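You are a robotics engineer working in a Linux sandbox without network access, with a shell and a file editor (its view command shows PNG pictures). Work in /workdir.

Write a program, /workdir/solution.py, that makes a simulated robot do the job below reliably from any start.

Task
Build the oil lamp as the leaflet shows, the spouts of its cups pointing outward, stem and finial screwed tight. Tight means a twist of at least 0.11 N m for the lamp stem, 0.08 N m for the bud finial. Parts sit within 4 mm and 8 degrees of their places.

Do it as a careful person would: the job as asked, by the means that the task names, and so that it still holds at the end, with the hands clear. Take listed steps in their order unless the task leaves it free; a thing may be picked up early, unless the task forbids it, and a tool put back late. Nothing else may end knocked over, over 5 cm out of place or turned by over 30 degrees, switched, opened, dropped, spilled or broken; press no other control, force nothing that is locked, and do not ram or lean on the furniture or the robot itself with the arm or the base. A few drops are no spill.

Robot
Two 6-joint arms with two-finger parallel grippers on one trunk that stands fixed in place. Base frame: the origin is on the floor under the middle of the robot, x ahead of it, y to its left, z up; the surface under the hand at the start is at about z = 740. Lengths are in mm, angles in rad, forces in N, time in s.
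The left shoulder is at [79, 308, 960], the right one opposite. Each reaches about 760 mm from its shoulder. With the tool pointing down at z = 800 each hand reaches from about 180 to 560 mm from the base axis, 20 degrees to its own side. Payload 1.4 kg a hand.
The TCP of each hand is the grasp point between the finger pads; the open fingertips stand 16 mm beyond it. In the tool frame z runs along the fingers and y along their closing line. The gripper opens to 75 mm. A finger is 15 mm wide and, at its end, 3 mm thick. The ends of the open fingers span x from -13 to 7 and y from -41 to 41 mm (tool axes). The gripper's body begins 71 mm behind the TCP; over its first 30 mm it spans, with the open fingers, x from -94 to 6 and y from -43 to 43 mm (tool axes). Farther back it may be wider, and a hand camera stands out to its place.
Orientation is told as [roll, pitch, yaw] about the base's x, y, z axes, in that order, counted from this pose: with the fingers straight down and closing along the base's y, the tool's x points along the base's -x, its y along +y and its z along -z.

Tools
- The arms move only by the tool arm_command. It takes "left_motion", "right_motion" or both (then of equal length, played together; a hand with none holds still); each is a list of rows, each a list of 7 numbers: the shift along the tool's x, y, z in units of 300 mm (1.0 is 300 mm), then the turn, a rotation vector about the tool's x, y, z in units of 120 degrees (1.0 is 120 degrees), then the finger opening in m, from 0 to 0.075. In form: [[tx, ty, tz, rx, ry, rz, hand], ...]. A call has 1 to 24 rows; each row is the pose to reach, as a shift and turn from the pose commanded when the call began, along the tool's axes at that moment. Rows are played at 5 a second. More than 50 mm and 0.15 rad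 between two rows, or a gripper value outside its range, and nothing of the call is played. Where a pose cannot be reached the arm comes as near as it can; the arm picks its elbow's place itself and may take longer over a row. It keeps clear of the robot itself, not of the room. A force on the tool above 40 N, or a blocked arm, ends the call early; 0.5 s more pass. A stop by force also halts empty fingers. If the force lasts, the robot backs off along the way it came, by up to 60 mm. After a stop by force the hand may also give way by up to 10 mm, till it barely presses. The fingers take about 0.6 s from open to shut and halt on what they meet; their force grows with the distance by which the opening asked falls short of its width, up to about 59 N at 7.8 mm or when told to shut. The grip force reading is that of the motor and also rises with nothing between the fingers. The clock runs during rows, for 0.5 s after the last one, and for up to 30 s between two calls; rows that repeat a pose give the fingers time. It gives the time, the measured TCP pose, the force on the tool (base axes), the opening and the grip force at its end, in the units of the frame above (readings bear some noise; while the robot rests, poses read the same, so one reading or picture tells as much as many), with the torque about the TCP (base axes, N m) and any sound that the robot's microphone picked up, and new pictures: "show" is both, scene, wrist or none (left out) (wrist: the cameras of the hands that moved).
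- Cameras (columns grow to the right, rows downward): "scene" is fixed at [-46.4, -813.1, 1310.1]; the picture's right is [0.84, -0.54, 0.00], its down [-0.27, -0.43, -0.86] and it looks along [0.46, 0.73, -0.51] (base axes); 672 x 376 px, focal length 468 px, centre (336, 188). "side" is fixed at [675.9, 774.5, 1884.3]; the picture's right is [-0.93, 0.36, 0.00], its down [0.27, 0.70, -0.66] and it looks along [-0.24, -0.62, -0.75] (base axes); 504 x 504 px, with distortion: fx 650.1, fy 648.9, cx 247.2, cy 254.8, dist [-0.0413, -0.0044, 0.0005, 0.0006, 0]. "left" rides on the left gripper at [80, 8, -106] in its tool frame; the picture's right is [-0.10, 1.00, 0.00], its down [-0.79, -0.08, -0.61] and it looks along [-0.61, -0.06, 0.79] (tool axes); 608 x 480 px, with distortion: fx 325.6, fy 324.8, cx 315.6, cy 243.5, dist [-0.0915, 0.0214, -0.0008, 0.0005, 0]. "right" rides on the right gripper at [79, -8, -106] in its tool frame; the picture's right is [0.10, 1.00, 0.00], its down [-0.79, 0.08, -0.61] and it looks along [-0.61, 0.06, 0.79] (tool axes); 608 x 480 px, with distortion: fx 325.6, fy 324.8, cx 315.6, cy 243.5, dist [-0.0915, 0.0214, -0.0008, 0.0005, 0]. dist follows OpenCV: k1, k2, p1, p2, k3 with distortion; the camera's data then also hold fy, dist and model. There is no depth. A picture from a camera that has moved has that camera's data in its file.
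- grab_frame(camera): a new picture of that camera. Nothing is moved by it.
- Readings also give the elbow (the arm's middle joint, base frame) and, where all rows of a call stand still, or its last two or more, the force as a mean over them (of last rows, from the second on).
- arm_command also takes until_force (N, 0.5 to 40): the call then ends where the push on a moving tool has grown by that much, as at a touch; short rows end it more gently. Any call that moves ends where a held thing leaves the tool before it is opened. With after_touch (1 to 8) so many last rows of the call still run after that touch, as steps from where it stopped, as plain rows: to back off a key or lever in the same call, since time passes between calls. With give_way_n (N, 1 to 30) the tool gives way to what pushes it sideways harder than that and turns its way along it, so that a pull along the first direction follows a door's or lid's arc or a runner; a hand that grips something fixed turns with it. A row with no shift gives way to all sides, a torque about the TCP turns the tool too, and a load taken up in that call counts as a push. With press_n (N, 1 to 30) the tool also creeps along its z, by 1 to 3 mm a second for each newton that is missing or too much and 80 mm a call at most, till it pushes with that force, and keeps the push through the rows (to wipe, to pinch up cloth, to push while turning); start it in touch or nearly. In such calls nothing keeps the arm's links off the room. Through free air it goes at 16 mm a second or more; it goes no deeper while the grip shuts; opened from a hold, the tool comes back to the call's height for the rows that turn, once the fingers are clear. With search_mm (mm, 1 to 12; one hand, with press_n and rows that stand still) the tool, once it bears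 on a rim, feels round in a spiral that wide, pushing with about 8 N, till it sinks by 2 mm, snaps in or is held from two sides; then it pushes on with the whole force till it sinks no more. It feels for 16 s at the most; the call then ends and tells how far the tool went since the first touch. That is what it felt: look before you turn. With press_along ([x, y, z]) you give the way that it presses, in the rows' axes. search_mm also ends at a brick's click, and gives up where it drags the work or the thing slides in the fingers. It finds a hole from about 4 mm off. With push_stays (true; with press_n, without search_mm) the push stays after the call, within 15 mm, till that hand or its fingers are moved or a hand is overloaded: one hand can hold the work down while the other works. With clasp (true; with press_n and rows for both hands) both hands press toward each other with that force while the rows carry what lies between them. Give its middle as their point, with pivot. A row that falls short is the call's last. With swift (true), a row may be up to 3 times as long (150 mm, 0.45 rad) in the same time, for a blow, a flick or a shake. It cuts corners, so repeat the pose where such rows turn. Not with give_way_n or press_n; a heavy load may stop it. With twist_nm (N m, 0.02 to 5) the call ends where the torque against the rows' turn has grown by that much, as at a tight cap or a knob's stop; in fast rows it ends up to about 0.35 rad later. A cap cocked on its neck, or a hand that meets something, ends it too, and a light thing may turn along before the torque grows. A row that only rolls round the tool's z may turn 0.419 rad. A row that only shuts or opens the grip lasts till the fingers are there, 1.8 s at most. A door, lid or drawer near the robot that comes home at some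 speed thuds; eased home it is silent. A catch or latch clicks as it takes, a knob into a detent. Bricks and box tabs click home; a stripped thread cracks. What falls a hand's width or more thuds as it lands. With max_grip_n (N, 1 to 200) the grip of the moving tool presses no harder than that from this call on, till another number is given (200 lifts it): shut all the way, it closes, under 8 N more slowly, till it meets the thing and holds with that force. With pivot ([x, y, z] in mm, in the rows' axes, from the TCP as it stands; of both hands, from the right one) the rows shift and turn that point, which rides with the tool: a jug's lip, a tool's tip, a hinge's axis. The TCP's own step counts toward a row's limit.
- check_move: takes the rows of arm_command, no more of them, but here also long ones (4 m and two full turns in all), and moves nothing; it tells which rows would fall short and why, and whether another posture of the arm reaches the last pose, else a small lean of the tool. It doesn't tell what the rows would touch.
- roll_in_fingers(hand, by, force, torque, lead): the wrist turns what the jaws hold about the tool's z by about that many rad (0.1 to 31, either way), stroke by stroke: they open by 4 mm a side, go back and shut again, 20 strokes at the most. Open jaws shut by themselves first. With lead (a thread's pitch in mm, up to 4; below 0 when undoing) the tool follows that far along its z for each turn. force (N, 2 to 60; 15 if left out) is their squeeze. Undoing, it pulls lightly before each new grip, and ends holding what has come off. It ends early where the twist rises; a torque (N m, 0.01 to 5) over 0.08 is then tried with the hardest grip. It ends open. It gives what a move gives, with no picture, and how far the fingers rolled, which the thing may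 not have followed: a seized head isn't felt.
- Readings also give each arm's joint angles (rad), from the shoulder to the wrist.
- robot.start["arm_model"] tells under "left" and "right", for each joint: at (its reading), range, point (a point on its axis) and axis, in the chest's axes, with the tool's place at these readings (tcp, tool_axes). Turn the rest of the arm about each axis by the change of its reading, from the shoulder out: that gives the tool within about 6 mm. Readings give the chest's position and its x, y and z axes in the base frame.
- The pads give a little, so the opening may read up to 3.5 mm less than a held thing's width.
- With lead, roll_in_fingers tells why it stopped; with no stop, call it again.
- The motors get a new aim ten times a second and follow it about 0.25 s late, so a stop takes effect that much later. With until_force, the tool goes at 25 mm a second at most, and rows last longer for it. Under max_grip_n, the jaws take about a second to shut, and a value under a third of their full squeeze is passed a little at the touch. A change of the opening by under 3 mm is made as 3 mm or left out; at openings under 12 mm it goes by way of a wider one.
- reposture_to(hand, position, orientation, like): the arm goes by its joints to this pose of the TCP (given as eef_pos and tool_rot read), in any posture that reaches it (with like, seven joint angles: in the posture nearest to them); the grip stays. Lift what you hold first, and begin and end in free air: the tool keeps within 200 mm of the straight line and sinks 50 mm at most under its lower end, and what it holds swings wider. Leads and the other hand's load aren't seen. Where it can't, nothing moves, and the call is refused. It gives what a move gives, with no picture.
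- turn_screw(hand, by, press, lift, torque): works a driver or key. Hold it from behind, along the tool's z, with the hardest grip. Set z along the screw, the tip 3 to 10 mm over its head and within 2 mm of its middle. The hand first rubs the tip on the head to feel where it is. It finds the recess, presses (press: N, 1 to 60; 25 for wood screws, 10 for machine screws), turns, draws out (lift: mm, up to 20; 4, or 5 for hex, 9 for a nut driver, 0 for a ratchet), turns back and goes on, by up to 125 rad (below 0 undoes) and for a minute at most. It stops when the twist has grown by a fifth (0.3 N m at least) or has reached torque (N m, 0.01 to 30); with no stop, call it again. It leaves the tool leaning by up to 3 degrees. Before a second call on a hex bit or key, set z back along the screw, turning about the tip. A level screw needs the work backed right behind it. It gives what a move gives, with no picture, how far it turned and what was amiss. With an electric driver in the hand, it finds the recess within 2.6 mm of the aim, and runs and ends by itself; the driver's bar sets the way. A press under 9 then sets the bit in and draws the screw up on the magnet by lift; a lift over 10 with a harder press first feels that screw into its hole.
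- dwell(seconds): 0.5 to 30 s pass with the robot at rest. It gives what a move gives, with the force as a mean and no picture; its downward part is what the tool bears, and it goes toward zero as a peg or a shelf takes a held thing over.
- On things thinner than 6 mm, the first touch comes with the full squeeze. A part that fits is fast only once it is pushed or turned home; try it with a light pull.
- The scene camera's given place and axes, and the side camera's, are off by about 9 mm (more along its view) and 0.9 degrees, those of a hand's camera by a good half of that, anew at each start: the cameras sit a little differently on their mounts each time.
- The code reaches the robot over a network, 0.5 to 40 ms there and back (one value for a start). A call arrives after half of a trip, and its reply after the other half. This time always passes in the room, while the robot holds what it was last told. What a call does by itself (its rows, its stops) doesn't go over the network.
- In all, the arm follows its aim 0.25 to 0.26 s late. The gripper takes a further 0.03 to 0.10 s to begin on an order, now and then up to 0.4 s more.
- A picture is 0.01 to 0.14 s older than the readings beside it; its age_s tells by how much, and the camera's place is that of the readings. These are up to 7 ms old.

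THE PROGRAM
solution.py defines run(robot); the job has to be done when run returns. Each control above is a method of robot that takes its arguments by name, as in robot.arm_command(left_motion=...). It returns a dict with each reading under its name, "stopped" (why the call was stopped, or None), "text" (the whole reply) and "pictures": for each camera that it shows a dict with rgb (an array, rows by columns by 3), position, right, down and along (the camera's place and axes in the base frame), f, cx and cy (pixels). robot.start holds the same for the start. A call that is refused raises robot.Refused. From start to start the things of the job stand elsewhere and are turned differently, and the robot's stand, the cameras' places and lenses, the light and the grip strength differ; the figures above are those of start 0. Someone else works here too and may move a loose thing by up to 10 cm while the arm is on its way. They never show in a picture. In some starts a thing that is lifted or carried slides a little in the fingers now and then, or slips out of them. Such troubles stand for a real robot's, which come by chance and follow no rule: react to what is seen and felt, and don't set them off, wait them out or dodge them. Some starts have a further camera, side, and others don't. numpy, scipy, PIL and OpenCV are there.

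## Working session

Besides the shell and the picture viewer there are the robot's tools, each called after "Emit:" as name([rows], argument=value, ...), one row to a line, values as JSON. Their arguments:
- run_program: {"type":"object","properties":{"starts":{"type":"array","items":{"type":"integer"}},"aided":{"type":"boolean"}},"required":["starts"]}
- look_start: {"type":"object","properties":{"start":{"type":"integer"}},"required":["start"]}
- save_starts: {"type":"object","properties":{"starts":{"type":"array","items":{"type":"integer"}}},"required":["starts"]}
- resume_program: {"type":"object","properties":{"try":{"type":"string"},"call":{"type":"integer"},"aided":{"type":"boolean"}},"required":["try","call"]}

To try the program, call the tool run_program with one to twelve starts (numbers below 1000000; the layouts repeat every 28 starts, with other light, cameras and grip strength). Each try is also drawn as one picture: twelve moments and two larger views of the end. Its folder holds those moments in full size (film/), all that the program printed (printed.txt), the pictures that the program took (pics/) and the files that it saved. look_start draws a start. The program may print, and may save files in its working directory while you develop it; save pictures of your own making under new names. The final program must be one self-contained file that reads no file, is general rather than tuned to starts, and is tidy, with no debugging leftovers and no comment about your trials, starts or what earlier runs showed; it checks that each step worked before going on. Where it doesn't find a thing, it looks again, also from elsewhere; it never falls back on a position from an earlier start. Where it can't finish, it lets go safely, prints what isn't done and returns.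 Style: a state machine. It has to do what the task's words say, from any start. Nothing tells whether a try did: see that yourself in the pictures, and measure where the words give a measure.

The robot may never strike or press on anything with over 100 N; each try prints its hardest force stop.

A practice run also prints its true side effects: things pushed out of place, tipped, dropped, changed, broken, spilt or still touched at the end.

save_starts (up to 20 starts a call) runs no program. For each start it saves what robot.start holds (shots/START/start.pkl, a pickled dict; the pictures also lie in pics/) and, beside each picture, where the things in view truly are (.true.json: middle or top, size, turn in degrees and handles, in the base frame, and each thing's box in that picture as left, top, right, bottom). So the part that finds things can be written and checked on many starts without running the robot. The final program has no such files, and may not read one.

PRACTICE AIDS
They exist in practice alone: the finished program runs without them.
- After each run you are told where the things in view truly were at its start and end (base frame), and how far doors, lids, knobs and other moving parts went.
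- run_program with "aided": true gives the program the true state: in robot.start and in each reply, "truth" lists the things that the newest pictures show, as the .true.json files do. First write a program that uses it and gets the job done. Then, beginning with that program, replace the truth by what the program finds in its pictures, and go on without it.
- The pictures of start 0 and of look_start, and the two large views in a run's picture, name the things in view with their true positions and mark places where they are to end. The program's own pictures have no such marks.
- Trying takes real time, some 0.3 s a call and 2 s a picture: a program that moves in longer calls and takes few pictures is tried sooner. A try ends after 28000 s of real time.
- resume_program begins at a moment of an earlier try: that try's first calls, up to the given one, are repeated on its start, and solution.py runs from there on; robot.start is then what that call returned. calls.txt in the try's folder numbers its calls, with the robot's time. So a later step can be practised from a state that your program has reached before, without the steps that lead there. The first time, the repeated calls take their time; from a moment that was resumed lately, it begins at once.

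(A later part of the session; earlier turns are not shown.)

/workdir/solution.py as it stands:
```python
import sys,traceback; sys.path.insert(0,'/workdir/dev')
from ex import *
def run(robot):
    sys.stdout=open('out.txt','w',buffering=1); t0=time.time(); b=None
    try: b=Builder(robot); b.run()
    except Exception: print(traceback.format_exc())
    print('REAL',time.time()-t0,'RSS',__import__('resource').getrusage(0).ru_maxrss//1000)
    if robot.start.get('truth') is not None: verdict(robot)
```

```bash
cd /workdir && cat src/60_handling.py src/70_fitting.py
```

```text
# ---------------------------------------------------------------------------------------------
# Picking up and setting down
# ---------------------------------------------------------------------------------------------

PLAY = 14.0
DETOUR = 2.0
HEADROOM = 65.0
PADS = shift(0, 0, 8)
SLIDES = np.array([turn(tilt, 12 * Z) @ shift(0, 0, far) for far in range(0, 29, 7)
                   for tilt in (0 * X, 0.35 * X, -0.35 * X, 0.55 * Y, -0.55 * Y)])


class Grasp(namedtuple("Grasp", "cost hand part pose width skew", defaults=[0])):
    """A hand's way to take a part: the tool's pose in the part's frame, the part's width there, and how askew it is."""

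    @property
    def opening(self):
        return self.width + PLAY + 30 * self.skew


class Handling(Looking):
    """Takes parts up, and lays them elsewhere till a hand can hold them as their fitting needs."""

    def __init__(self, robot):
        super().__init__(robot)
        self.vain_looks, self.rest_spots, self.cramped = [], [], 0

    def neighbours(self, part):
        """Shapes that may hide some of a loose or held part."""
        return self.bench.shapes(part, *(other for other in self.bench.loose if norm(other.middle - part.middle) > 110))

    def examine(self, view, part):
        """Looks closely at a loose part, which may have been mistaken or moved; gives what lies there."""
        others = self.bench.shapes(part)
        found = self.judge(view, part.kind, part.pose, others, 6)
        note("examine", view, [(part.kind.shape, found.pose)], part.kind.name, found.merit, step_of(inv(part.pose) @ found.pose))  #DEV
        self.bench.loose.remove(part)
        found = self.retilt(view, found, others)
        if found.merit < (SEEN if part.kind is ARMS else PLAIN):
            unknown = view.materials.hidden | grown(view.silhouette(others), 3)
            expected = view.silhouette([(part.kind.shape, part.pose)])
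            metal = grown(grown(view.materials.metal & ~unknown, -1), 1) & grown(expected, 50)
            pieces = [blob for blob in blobs(metal, 60) if (blob & expected).any()]
            other = pieces and self.recognise(view, np.any(pieces, 0), unknown, others, True)
            if other: note("anew", view, [(other.kind.shape, other.pose)], other.kind.name, other.merit, other.middle, lean_of(other.pose) / DEG)  #DEV
            if other and other.merit > found.merit + 0.04:
                found = other
        change = inv(part.pose) @ found.pose
        agrees = found.kind is part.kind and norm(found.middle - part.middle) < 9 and lean_of(change) < 9 * DEG
        if found.merit < SEEN - 0.1 * agrees:
            raise Interrupted(f"the {part.kind.name} is not where it was")
        self.enlist(found)
        return found

    def refind(self, view, part):
        """Corrects the pose of a part that is about to be gripped."""
        if part not in self.bench.loose:
            return self.see_lamp(view, 3)
        modes = upright_freedom(part.pose, part.kind.shape.centre, 1.5, [0.015, 0.015, 0.03])
        found = fit(view, part.kind.shape, part.pose, modes, self.neighbours(part), 2)
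        note("refind", view, [(part.kind.shape, found.pose)], part.kind.name, found.score, found.count, step_of(inv(part.pose) @ found.pose))  #DEV
        if found.score < min(SEEN - 0.05, 0.7 * part.merit) - 0.03 * min(len(self.vain_looks) - 1, 4):
            raise Interrupted(f"the {part.kind.name} is not where it was")
        part.pose = found.pose

    def tool_for(self, grasp, back=0):
        return self.bench.pose_of(grasp.part) @ grasp.pose @ shift(0, 0, -back)

    def approach(self, grasp):
        """Brings the open fingers to just before a part, and gives the view from there."""
        grasp.hand.asked = min(grasp.opening + 12, OPEN)
        self.travel(grasp.hand, self.tool_for(grasp, 42), hold=2)
        return grasp.hand.look()

    def close_on(self, grasp):
        hand = grasp.hand
        hand.asked = min(grasp.opening, OPEN)
        hand.line(self.tool_for(grasp, 18), 12, hold=2)
        self.refind(hand.look(), grasp.part)
        hand.line(self.tool_for(grasp, 8), 5)
        loose_arm = grasp.part.kind is ARMS and grasp.part in self.bench.loose
        sunk = np.clip(self.bench.grounding(grasp.part)[2, 3], 0, 3.5) if loose_arm else 0
        hand.line(self.tool_for(grasp, sunk - 1.2), 4, touching=True)
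        note("at grasp", None, [], step_of(inv(self.tool_for(grasp)) @ hand.tool), hand.reading("contact_force"))  #DEV
        if norm((hand.tool - self.tool_for(grasp))[:3, 3]) > (14 if grasp.part in self.bench.loose else 7):
            hand.synced = False
            raise Interrupted(f"something keeps the fingers from the {grasp.part.kind.name}")
        self.shut(grasp)

    def shut(self, grasp):
        opening = grasp.hand.grip(0)
        note("grip", None, [], opening)  #DEV
        if not grasp.width - 5 - 15 * grasp.skew < opening < grasp.opening - 5:
            raise Interrupted(f"the fingers missed the {grasp.part.kind.name}")

    def lift(self, grasp):
        """Takes up what the fingers have closed on, and looks how it sits in them."""
        hand, part = grasp.hand, grasp.part
        held = inv(hand.tool) @ part.pose
        hand.part, hand.width, hand.held = part, grasp.width, shift(0, -apply(held, grasp.pose[:3, 3])[1], 0) @ held
        self.bench.loose.remove(part)
        hand.line(shift(0, 0, max(32, part.kind.depth + 8)) @ hand.tool, 8, hold=2)
        self.check_grip(hand)
        self.see_held(hand.look())

    def see_held(self, view):
        """Finds how the part sits in the fingers, even if it has slid, pivoted or been squared by them."""
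        hand = view.hand
        part, shape = hand.part, hand.part.kind.shape
        part.pose, pad = view.tool @ hand.held, inv(hand.held) @ PADS
        others, axis = self.neighbours(part), hand.held[:3, 2]
        found = fit(view, shape, part.pose, freedom([1.5, 0.7, 1.5], [0.02, 0.04, 0.03], pad), others, 2)
        squarings = np.outer([0.5, 1] * bool(abs(axis[1]) > 0.15), np.arcsin(axis[1]) * unit(np.cross(Y, axis)))
        pivots = turn(np.r_[np.outer([0, -0.25, 0.25], Y), squarings], 9 * Z)
        for slips, sideways, margin in ((pivots, 0.04, 0.04), (SLIDES, 0.12, 0.1)):
            fits = [fit(view, shape, view.tool @ held, freedom([4, 1, 4], [sideways, 0.2, 0.06], inv(held) @ PADS),
                        others, 3) for held in slips @ hand.held]
            merits = [each.score * min(each.count / max(found.count, 1), 1) ** 0.3 for each in fits]
            wide = fits[np.argmax(merits)]  #DEV
            found = fits[np.argmax(merits)] if max(merits) > found.score + margin else found
            if found.score > SEEN - 0.05:
                break
        note("held", view, [(shape, found.pose)], found.score, wide.score, found.count, step_of(inv(part.pose @ pad) @ found.pose @ pad))  #DEV
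        hand.held, hand.match = inv(view.tool) @ found.pose, found.score

    def let_go(self, hand):
        """Opens the fingers and draws them back, as far as the arm can."""
        hand.part = None
        hand.grip(max(hand.asked, hand.reading("opening") + PLAY + 2))
        hand.sync()
        way = hand.tool @ shift(np.outer(np.arange(0, 43, 6), -Z))
        hand.line(way[np.cumprod(hand.joints_for(way[1:])[1] > 0).sum()], 10, hold=2)

    def taking(self, hand, part, tools, openings, obstacles):
        """Cost of taking up a part at these tool poses; those that have failed before cost more."""
        eyes = (tools @ shift(0, 0, -30) @ hand.mount())[..., :3, 3]
        return (effort(hand, self.bench.grounding(part) @ tools, openings, obstacles)
                + blindness(eyes, part.middle, obstacles) + sum(norm(eyes - eye) < 50 for eye in self.vain_looks))

    def pick_efforts(self, part, obstacles):
        """Cost of each hand, hold and roll for taking up a part."""
        kind = part.kind
        tools, openings = part.pose @ kind.grasps, kind.widths[:, None] + PLAY
        return np.array([self.taking(hand, part, tools, openings, obstacles) for hand in self.hands]) + kind.roll_costs

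    def skew_grasps(self, part, fitting):
        """Each hand's best makeshift grasp for laying a part elsewhere: askew across it, or by its ends."""
        kind, obstacles, overturned = part.kind, self.bench.obstacles(part), lean_of(part.pose) > OVERTURNED
        for hand in self.hands if kind.waist else []:
            tools = (shift(apply(part.pose, (kind.waist - 5 * overturned) * Z)) @ SLANTS).reshape(-1, 4, 4)
            poses = inv(part.pose) @ tools
            endwise = (abs(poses[:, 2, 1]) > 0.97) & (kind is FINIALS)
            skews = np.where(endwise, norm(poses[:, :2, 1]), abs(poses[:, 2, 1]))
            widths = np.where(endwise, np.ptp(kind.shape.points[:, 2]), kind.widths[0])
            costs = self.taking(hand, part, tools, widths + PLAY + 5 * np.round(6 * skews), obstacles)
            costs += np.where(skews < 0.75, 8 * skews ** 2 + endwise * (3 + 20 * skews ** 2), np.inf)
            if kind is CUPS:
                further_rests = np.interp(lean_of(poses @ DOWN) / DEG, [44, 54, 144, 156], [0, 1, 1, 4])
                on_spout, low_camera = poses[:, 0, 1] ** 2, tools[:, 2, 0] < 0
                costs += DETOUR * further_rests + on_spout + 2 * overturned * low_camera
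            best = costs.argmin()
            yield Grasp(costs[best] + 1 + DETOUR + fitting.min(), hand, part, poses[best], widths[best], skews[best])

    def fitting_efforts(self, kind, bench):
        """Cost of each hand, hold and roll for bringing a part to the best of the free seats."""
        seats = np.array([bench.seat_pose(kind, seat) for seat in bench.free_seats(kind)])
        tools, obstacles = seats[:, None, None] @ kind.grasps, bench.obstacles()
        costs = np.array([effort(hand, tools, kind.widths[:, None] + PLAY, obstacles, HEADROOM).min(0)
                          for hand in self.hands])
        return (costs.min(-1, keepdims=True) if kind.round else costs) + kind.hold_costs[:, None]

    def best_grasp(self, parts, costs):
        """The cheapest of the grasps whose costs are given for each part, hand, hold and roll."""
        which, side, hold, roll = np.unravel_index(costs.argmin(), costs.shape)
        kind = parts[which].kind
        return Grasp(costs.min(), self.hands[side], parts[which], kind.grasps[hold, roll], kind.widths[hold])

    def free_spots(self, kind, obstacles):
        """Places on the board with room for a part; close to the lamp only once room has run short."""
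        size = norm(kind.shape.points[:, :2] - kind.shape.centre[:2]).max()
        spots = apply(self.bench.board, np.mgrid[-150:151:10, -360:361:10, :1].reshape(3, -1).T)
        beside_lamp = norm(spots - self.bench.site) > size + (70 if self.cramped else 125)
        spots = spots[self.bench.on_board(spots, max(size + 8, 30)) & beside_lamp]
        room = obstacles.tree.query(spots + 12 * Z)[0] - size
        return thinned(spots[np.argsort(-room)[:(room > 16).sum()]], 50)

    def crowding(self, kind, poses, obstacles):
        """Cost of resting poses that leave little room round the part."""
        points = apply(poses, kind.balls[::2, :3])
        room = obstacles.tree.query(points, distance_upper_bound=40)[0].min(-1)
        fits = (room > 14) & self.bench.on_board(points, 6).all(-1)
        return np.where(fits, 0.3 * (1 - np.minimum(room, 40) / 40), np.inf)

    def roadmap(self, part, fitting):
        """Values of resting poses and of holds, given what each hand and hold costs in fitting the part.

        Gives the poses (spot, rest, direction), the cost that is left from each, and the cost that is
        left for each hand and hold where the part is set down at least once more, if need be just as it is held.
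        """
        kind, obstacles = part.kind, self.bench.obstacles(part, later=not self.cramped)
        rests = kind.rests[:1] if kind is CUPS else kind.rests
        poses = kind.resting(DIRECTIONS[None] @ rests[:, None], self.free_spots(kind, obstacles)[:, None, None])
        costs = np.stack([effort(hand, poses[..., None, :, :] @ kind.holds, kind.widths + PLAY, obstacles)
                          for hand in self.hands], -2)
        if kind is not ARMS:
            costs[:, 0] = costs[:, 0].min(1, keepdims=True)
        crowding = self.crowding(kind, poses, obstacles)
        onward = np.full(fitting.shape, np.inf)
        for _ in range(4):
            left = crowding + (costs + np.minimum(fitting, onward)).min((-1, -2))
            onward = DETOUR + (costs + left[..., None, None]).min((0, 1, 2), initial=np.inf)
        return poses, left, onward.clip(max=40)

    def best_rest(self, hand, fitting):
        """The resting pose for the held part that serves best for what is still to be done with it.

        Failing a proper one, the part is laid as it is held. An overturned cup is let go on its rim, to topple.
        """
        part, kind, obstacles = hand.part, hand.part.kind, self.bench.obstacles(later=not self.cramped)

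        def bother(poses):
            tools = poses @ inv(hand.held)
            camera_room = obstacles.tree.query((tools @ hand.mount())[..., :3, 3], distance_upper_bound=45)[0]
            return (effort(hand, tools, hand.width + PLAY, obstacles) + self.crowding(kind, poses, obstacles)
                    + 2 * (camera_room < 45) + norm(tools[..., :3, 3] - hand.tool[:3, 3]) / 2000
                    + sum(0.7 * (norm(poses[..., :3, 3] - spot) < 70) for spot in self.rest_spots))

        poses, left, onward = self.roadmap(part, fitting)
        spots = apply(poses, kind.shape.centre)[..., None, :] * [1, 1, 0] + BOARD * Z
        rolls = np.zeros(1) if kind is ARMS else np.array([0.5, -0.5]) * np.pi - heading(inv(hand.held)[:3, 1])
        poses = kind.resting(frame(poses[..., None, :3, :3]) @ spin(rolls), spots)
        costs = bother(poses) + np.minimum(left, 20)[..., None]
        choices = list(zip(costs.ravel(), poses.reshape(-1, 4, 4)))
        makeshifts = [2 * [frame((hand.tool @ hand.held)[:3, :3])]] if costs.min(initial=np.inf) > 6 else []
        if kind is CUPS and lean_of(hand.tool @ hand.held) > OVERTURNED:
            makeshifts += [tipped(lean, 62) @ spin(roll) for lean in (88, 98) for roll in rolls]
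        for released, settled in makeshifts:
            laid = kind.resting(DIRECTIONS[:, None] @ released, spots[:, 0, 0, 0])
            for direction, poses, costs in zip(DIRECTIONS, laid, bother(laid)):
                for k in np.argsort(costs)[:min(4, np.isfinite(costs).sum())]:
                    lying = Part(kind, kind.resting(direction @ settled, spots[k, 0, 0, 0]))
                    left = self.pick_efforts(lying, obstacles) + np.minimum(fitting, onward)[..., None]
                    choices.append((costs[k] + min(left.min(), 20) + 2, poses[k]))
        cost, pose = min(choices, key=lambda choice: choice[0], default=(np.inf, None))
        if not np.isfinite(cost):
            self.cramped += 1
< truncated lines 249-296 >
...d, inv(seat) @ found.pose

    def see_seat(self, view, seat, doubt=2.0):
        hand = view.hand
        self.see_lamp(view, doubt)
        arm = self.bench.bearer(hand.part.kind, seat)
        if arm:
            self.see_fitted([view], arm, [(CUP, view.tool @ hand.held)])

    def sight(self, hand, seat):
        """Looks at lamp and held part, and gives the part's pose in the seat's frame."""
        self.check_grip(hand)
        view, kind = hand.look(), hand.part.kind
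        self.see_seat(view, seat)
        modes = freedom([0.6, 0.3, 0.6], [0.01, 0.02, 0.015], inv(hand.held) @ PADS)
        found = fit(view, kind.shape, view.tool @ hand.held, modes, self.bench.lamp_shapes())
        pose = found.pose
        if found.score < 0.75 * hand.match:
            self.see_held(view)
            pose = view.tool @ hand.held
        note("sight", view, [(kind.shape, pose)] + self.bench.lamp_shapes(), self.lamp_score, found.score, step_of(inv(self.bench.seat_pose(kind, seat)) @ pose), hand.reading("contact_force"))  #DEV
        return inv(self.bench.seat_pose(kind, seat)) @ pose

    def over(self, hand, seat, height, roll=0.0):
        """Tool pose that has the held part so high over its seat."""
        return self.bench.seat_pose(hand.part.kind, seat) @ shift(0, 0, height) @ spin(roll) @ inv(hand.held)

    def best_seat(self, hand):
        """The free seat to which the held part is brought most easily: (cost, seat, roll)."""
        kind, obstacles = hand.part.kind, self.bench.obstacles()
        rolls, choices = ROLLS if kind.round else np.zeros(1), []
        for seat in self.bench.free_seats(kind):
            tools = self.over(hand, seat, 0, rolls)
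            costs = effort(hand, tools, hand.width + PLAY, obstacles, HEADROOM - 8)
            costs += 0.2 * hand.joints_for(tools)[0][:, 5] ** 2
            choices.append((costs.min(), seat, rolls[costs.argmin()]))
        return min(choices)

    def line_up(self, hand, seat, aim):
        """Turns the wrist joints till a turn of the shoulder alone would lead the tip to a point of the seat's mouth.

        Gives the shoulder's turn that takes the tip 3 mm into the mouth, or None if it is beside the mouth and too low.
        """
        kind = hand.part.kind
        hand.relax()
        for _ in range(5):
            local = self.sight(hand, seat)
            tool, joints, place = hand.tool, hand.joints, self.bench.seat_pose(kind, seat)
            tip, mouth = apply(place @ local, kind.tip), apply(place, kind.tip + aim + kind.depth * Z)
            slides, turns = np.split(hand.kinematics.jacobian(joints + hand.deviation(joints)), 2)
            turns = tool[:3, :3] @ turns
            slides = tool[:3, :3] @ slides + np.cross(turns.T, tip - tool[:3, 3]).T
            twist = 0 if kind.round else -heading(local[:3, 0])
            wrist = np.linalg.solve(np.r_[slides, turns[2:]][:, [1, 3, 4, 5]], np.r_[mouth - tip, twist])[1:]
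            miss, low = norm(slides[:2, 3:5] @ wrist[:2]), tip[2] < mouth[2] + 1
            note("  miss", None, [], (slides[:, 3:5] @ wrist[:2])[:2], twist / DEG, tip[2] - mouth[2])  #DEV
            if low and miss > 3.5:
                return None
            if low or miss < 0.5 and abs(twist) < 1 * DEG:
                break
            hand.creep(np.r_[0, 0, 0, wrist])
        return -max(tip[2] - mouth[2] + 3, 1) / slides[2, 1]

    def lower(self, hand, drop):
        """Brings the hovering part down by a turn of the shoulder alone."""
        aims, start = np.tile(hand.aim, (4, 1)), hand.bearing(hand.joints)[1] + hand.lags[int(drop > 0), 1]
        aims[:, 1] = start + np.linspace(0, drop + 0.003 * np.sign(drop), 4)
        hand.play(aims)

    def push(self, hand, seat, roll):
        """Pushes the held part toward its seat as long as it sinks, and gives its pose in the seat's frame."""
        kind = hand.part.kind
        for beyond in (4, 10, 18):
            hand.line(self.over(hand, seat, kind.thread - beyond, roll), 3, touching=True)
            local = self.sight(hand, seat)
            short = kind.tip_offset(local)[2]
            regripped = 1.5 < short < kind.depth - 6 and self.grip_higher(hand, seat)
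            if not regripped and not kind.home < short < kind.depth - 3.5 or norm(kind.tip_offset(local)[:2]) > 6:
                break
        return local

    def grip_higher(self, hand, seat):
        """Shifts the grip on an arm that is in its slot, if the fingertips would meet the hub before it is home."""
        tips = apply(inv(self.bench.lamp.pose) @ self.over(hand, seat, 0), finger_shape(hand.width).points)
        dip = (HUB_TOP - tips[norm(tips[:, :2]) < 31, 2]).max(initial=0)
        if dip > 0.5:
            pose = hand.tool @ hand.held
            hand.relax()
            hand.grip(hand.width + 8)
            hand.line(shift(0, 0, dip + 2.5) @ hand.tool, 3, touching=True)
            hand.grip(0)
            hand.held = inv(hand.tool) @ pose
        return dip > 0.5

    def present(self, hand, seat, roll):
        """Brings the held part over its seat, and looks at both."""
        self.travel(hand, self.over(hand, seat, hand.part.kind.depth + 24, roll), hold=2)
        view = hand.look()
        self.see_held(view)
        self.see_seat(view, seat, 5)

    def insert(self, hand, seat, roll):
        """Slides the held part home. Where it lands on the rim, that tells how far from the camera it truly is."""
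        kind, drift, hover = hand.part.kind, np.zeros(3), 9
        for aim in AIMS:
            hand.line(self.over(hand, seat, kind.depth + hover, roll), 5)
            drop = self.line_up(hand, seat, aim - drift)
            if drop is None:
                hand.line(shift(0, 0, 18) @ hand.tool, 4, touching=True)
                hover += 4
                continue
            self.lower(hand, drop)
            local = self.push(hand, seat, roll)
            landing = kind.tip_offset(local)
            if landing[2] < kind.home and norm(landing[:2]) < 5:
                return hand.line(self.over(hand, seat, min(landing[2], kind.thread), roll), 3, touching=True)
            pose = self.bench.seat_pose(kind, seat) @ local
            if abs(landing[2] - kind.depth) < 4.5:
                ray = unit(apply(pose, kind.tip) - (hand.tool @ hand.mount())[:3, 3])
                pose = shift(ray * np.clip(0.8 * (kind.depth - landing[2]) / min(ray[2], -0.3), -3, 3)) @ pose
                drift = np.clip(drift + 0.5 * (landing - aim), -2, 2) * [1, 1, 0]
            hand.held = inv(hand.tool) @ pose
            hand.line(shift(0, 0, kind.depth + 14 - landing[2]) @ hand.tool, 4, touching=True)
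            if landing[2] < kind.depth - 4.5:
                self.see_held(hand.look())
        raise Interrupted(f"the {kind.name} does not go into its seat")

    def sits(self, part, views):
        """Whether the views, as far as they show a fitted part, have it in its seat, a cup with its spout outward."""
        found, local = self.see_fitted(views, part)
        if found.score < SEEN:
            found, local = self.see_fitted(views, part, doubts=(1, 3))
        if found.count < 40:
            return True
        if part.kind is CUPS:
            turns, others = found.pose @ spin(np.arange(4) * np.pi / 2), self.bench.lamp_shapes(part)
            merits = sum(turn_merits(view, CUP, turns, others) for view in views)
            note("spout", None, [], merits - merits[0])  #DEV
            if merits.max() > merits[0] + 10:
                return False
        return found.score > FAINT and in_place(part.kind, local)

    def seated(self, part, seat):
        """Enters a part as fitted to a seat."""
        bench = self.bench
        part.seat = seat
        part.pose = inv(bench.lamp.pose) @ bench.seat_pose(part.kind, seat) @ shift(0, 0, part.kind.thread)
        bench.fitted.append(part)

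    def find_seated(self, kind, views):
        """Looks whether a free seat is taken after all, as by a part that has left the fingers on its way in."""
        for seat in self.bench.free_seats(kind):
            part = Part(kind, None)
            self.seated(part, seat)
            found, local = self.see_fitted(views, part)
            possible = self.missing(kind) + len(self.loose_of(kind)) >= 0
            if possible and found.score > SEEN and found.count > 50 and in_place(kind, local):
                self.lost_at = None
                self.forget_extra(kind)
            else:
                self.bench.fitted.remove(part)

    def leave(self, hand, part):
        """Lets go of a seated part and looks that it has stayed."""
        self.let_go(hand)
        view = hand.look()
        self.see_lamp(view, 4)
        if not self.sits(part, [view]):
            raise Interrupted(f"the {part.kind.name} may not sit in its place")

    def unseat(self, view, part):
        """Takes a part that is off its seat for a loose one again."""
        pose = self.bench.pose_of(part)
        self.bench.fitted.remove(part)
        found = self.judge(view, part.kind, pose @ shift(0, 0, 4), self.bench.lamp_shapes(), 4, 0.15)
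        note("unseated", view, [(part.kind.shape, found.pose)], found.merit, step_of(inv(pose) @ found.pose))  #DEV
        if found.merit > SEEN:
            self.enlist(found)
        raise Interrupted(f"the {part.kind.name} does not sit in its place")

    # Moving the lamp, and screwing

    def lamp_moves(self, angle, offset=np.zeros(3)):
        """Small displacements that add up to a turn about the lamp's axis and a shift."""
        parts = np.linspace(0, 1, int(max(abs(angle) / 0.1, norm(offset) / 12)) + 2)[:, None]
        return shift(parts * offset) @ turn(parts * angle * Z, self.bench.lamp.pose[:3, 3])

    def best_stroke(self, handles, moves):
        """The grasp on one of these parts that follows the moves best, and which part of them it can follow."""
        bench, choices = self.bench, []
        for part in handles:
            tools = moves[:, None, None] @ bench.pose_of(part) @ part.kind.grasps
            obstacles, openings = bench.obstacles(part), part.kind.widths[:, None] + PLAY
            for hand in self.hands:
                reach = np.cumprod(hand.strain(tools) < 0.4, 0)[1:].mean(0)
                costs = effort(hand, tools[0], openings, obstacles) + (lean_of(tools[0] @ DOWN) / (25 * DEG)) ** 2
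                costs += np.where(reach > 0, 3 / np.maximum(reach, 0.01), np.inf) + 0.3 * (hand in self.away)
                best = np.unravel_index(costs.argmin(), costs.shape)
                grasp = Grasp(costs[best], hand, part, part.kind.grasps[best], part.kind.widths[best[0]])
                choices.append((grasp, reach[best]))
        grasp, reach = min(choices, key=lambda choice: choice[0].cost)
        note("stroke", None, [], grasp.part.kind.name, grasp.hand.name, grasp.cost, lean_of(self.tool_for(grasp) @ DOWN) / DEG, reach)  #DEV
        if not np.isfinite(grasp.cost):
            raise Interrupted(f"no hand can turn the {grasp.part.kind.name}")
        self.see_lamp(self.approach(grasp), 5)
        self.close_on(grasp)
        return grasp, reach

    def sweep(self, hand, tools, **options):
        """Leads a hand through tool poses, of which it stands at the first."""
        joints, room = hand.joints_for(tools[1:])
        if room[:len(room) // 2 + 1].min() < -0.005:
            raise OutOfReach("out of reach")
        hand.follow(joints[np.minimum.accumulate(room) > -0.005], **options)

    def move_lamp(self, angle):
        """Turns the lamp on its foot and draws it toward its site.

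        By the stem it turns clockwise only, and the hand bears some of its weight, as the stem may slip in the fingers.
        """
        bench = self.bench
        handles = (bench.fitted_of(STEMS) or bench.fitted_of(ARMS)).values()
        offset = (bench.site - bench.lamp.pose[:3, 3]) * [1, 1, 0]
        offset = unit(offset) * (min(norm(offset), 15) if handles else norm(offset) + 20)
        angle += np.sign(angle) * 6 * DEG
        grasp, reach = self.best_stroke(handles or [bench.lamp], self.lamp_moves(angle, offset))
        hand, before, tool = grasp.hand, bench.lamp.pose, grasp.hand.tool
        by_stem = grasp.part.kind is STEMS
        moves = shift(0, 0, 12 * by_stem) @ self.lamp_moves(reach * angle, reach * offset)
        try:
            self.sweep(hand, moves @ self.tool_for(grasp))
            note("swept", None, [], hand.reading("moment"), hand.reading("contact_force"))  #DEV
            hand.relax()
        finally:
            bench.lamp.pose = standing(place_of(hand.tool @ inv(tool) @ before))
        self.let_go(hand)
        self.see_lamp(hand.look(), 5, np.arange(-12, 24 - by_stem * reach * angle / DEG, 12))
        note("turned", None, [], reach * angle / DEG, reach * offset, heading((inv(before) @ bench.lamp.pose)[:3, 0]) / DEG, bench.lamp.pose[:3, 3] - before[:3, 3])  #DEV

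    def twist(self, hand, tools):
        """One stroke of screwing; gives the twist at its end."""
        try:
            self.sweep(hand, tools, twist_nm=TIGHT - 0.1)
        except Resisted:
            note("resisted", None, [], hand.reading("moment"))  #DEV
            self.sweep(hand, self.lamp_moves(-0.16) @ hand.tool, hold=2)
        return hand.reading("moment")[2]

    def screw(self, part):
        """Turns a seated part clockwise, stroke by stroke, till it is down and resists, or turns the lamp with it."""
        grasp, reach = self.best_stroke([part], self.lamp_moves(-STROKE))
        hand, bench = grasp.hand, self.bench
        start, twists = shift(-bench.pose_of(part)[:3, 3]) @ self.tool_for(grasp), []

        def stroke(height):
            return self.lamp_moves(-reach * STROKE) @ shift(bench.pose_of(part)[:3, 3] + height * Z) @ start

        for _ in range(int((part.kind.thread + 4) * 2 * np.pi / (reach * STROKE))):
            twists.append(self.twist(hand, stroke(-2)))
            before, resists = bench.lamp.pose, twists[-1] > TIGHT or sum(twist > FIRM for twist in twists) > 2
            moment, force = hand.reading("moment"), hand.reading("contact_force")  #DEV
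            hand.relax()
            hand.grip(grasp.width + 2 * PLAY)
            view = hand.look()
            self.see_lamp(view, 5, range(-36, 36, 12) if resists else (0, -12))
            height = self.see_fitted([view], part)[1][2, 3]
            turned = abs(wrap(heading((inv(before) @ bench.lamp.pose)[:3, 0]), SLOTS[1])) > 8 * DEG
            note("screwed", None, [], height, step_of(inv(before) @ bench.lamp.pose), moment, force)  #DEV
            down = height < np.clip(1 + sum(twist > TIGHT for twist in twists), 2, 3.5)
            part.tight = down and (resists or turned and twists[-1] > FIRM)
            if part.tight:
                part.pose = part.kind.seats[0]
                return self.let_go(hand)
            hand.sync()
            self.sweep(hand, stroke(1)[::-1])
            self.shut(grasp)
        raise Interrupted(f"the {part.kind.name} does not get tight")
```

```bash
cd /workdir && cat tools/build.py && python tools/build.py final && python tools/lint.py | grep -v undefined; grep -n "note(\|#DEV\|open(\|imwrite\|truth\|pickle\|/workdir\|traceback" solution.py; wc solution.py; sed -n 1,60p solution.py; grep -n "#" solution.py | grep -v "# ----" | head -80
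```

```text
import glob,sys,re
src='\n\n\n'.join(open(f).read().strip('\n') for f in sorted(glob.glob('/workdir/src/*.py')))+'\n'
open('/workdir/dev/lamp.py','w').write(src)
out=''.join(l for l in src.splitlines(True) if not l.rstrip().endswith('#DEV'))
out=re.sub(r'\n{4,}','\n\n\n',out).rstrip()+'\n'
open('/workdir/tmp/final.py','w').write(out)
if 'final' in sys.argv: open('/workdir/solution.py','w').write(out)
  2474  15456 131022 solution.py
"""Builds the five-armed brass oil lamp.

The hand cameras find the parts by matching meshes to the edges in their pictures. The same
matching calibrates both arms, and lines a held part up with its place. Lengths are in mm,
angles in rad; poses are 4x4 matrices in the robot's base frame unless they are named otherwise.
"""
import contextlib
import copy
import functools
import time
from collections import namedtuple

import cv2
import numpy as np
from scipy.ndimage import binary_fill_holes
from scipy.optimize import least_squares
from scipy.sparse.csgraph import dijkstra
from scipy.spatial import cKDTree
from scipy.spatial.transform import Rotation

RNG = np.random.default_rng(1)
X, Y, Z = np.eye(3)
DEG = np.pi / 180


# ---------------------------------------------------------------------------------------------
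# Geometry
# ---------------------------------------------------------------------------------------------

def norm(v):
    return np.linalg.norm(v, axis=-1)


def unit(v):
    return v / (norm(v)[..., None] + 1e-12)


def wrap(angle, period=2 * np.pi):
    return (angle + period / 2) % period - period / 2


def heading(v):
    return np.arctan2(v[..., 1], v[..., 0])


def toward(angle):
    return np.stack([np.cos(angle), np.sin(angle), np.zeros_like(angle)], -1)


def frame(rotation=np.eye(3), position=(0, 0, 0)):
    rotation, position = np.asarray(rotation), np.asarray(position)
    pose = np.zeros(np.broadcast_shapes(rotation.shape[:-2], position.shape[:-1]) + (4, 4))
    pose[..., :3, :3], pose[..., :3, 3], pose[..., 3, 3] = rotation, position, 1
    return pose


def shift(*offset):
    return frame(position=offset[0] if len(offset) == 1 else offset)


27:# Geometry
105:# Meshes
218:# The lamp's parts and the gripper
227:# Sections of a finger: z, front x, back x, thickness, and how far it stands back from the pad.
274:# The room that the finished lamp takes above its foot, however it is turned.
280:# How each kind of part lies, is held and is seated
383:# The ways in which the finial can come to rest in the dish: pointing out, at a slant, along the rim, or upright.
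411:# Matching meshes to pictures
652:# One arm: kinematics, calibration and moves
764:    # Calibration. The errors are the joints' zeros (6), the camera's seat (6), the sag of joints 2 to 5 (4),
765:    # and how far the TCP is from its reading in the middle of the working range (3).
802:    # Readings
834:    # Moves
977:# What stands where, and how a hand keeps clear of it
1189:# Finding things
1304:    # The lamp, which also serves to calibrate the arms
1417:    # The board and the loose parts
1596:# Picking up and setting down
1851:# Fitting a held part to the lamp
2054:    # Moving the lamp, and screwing
2148:# The job
2228:    # States
2408:    # Recovery
```

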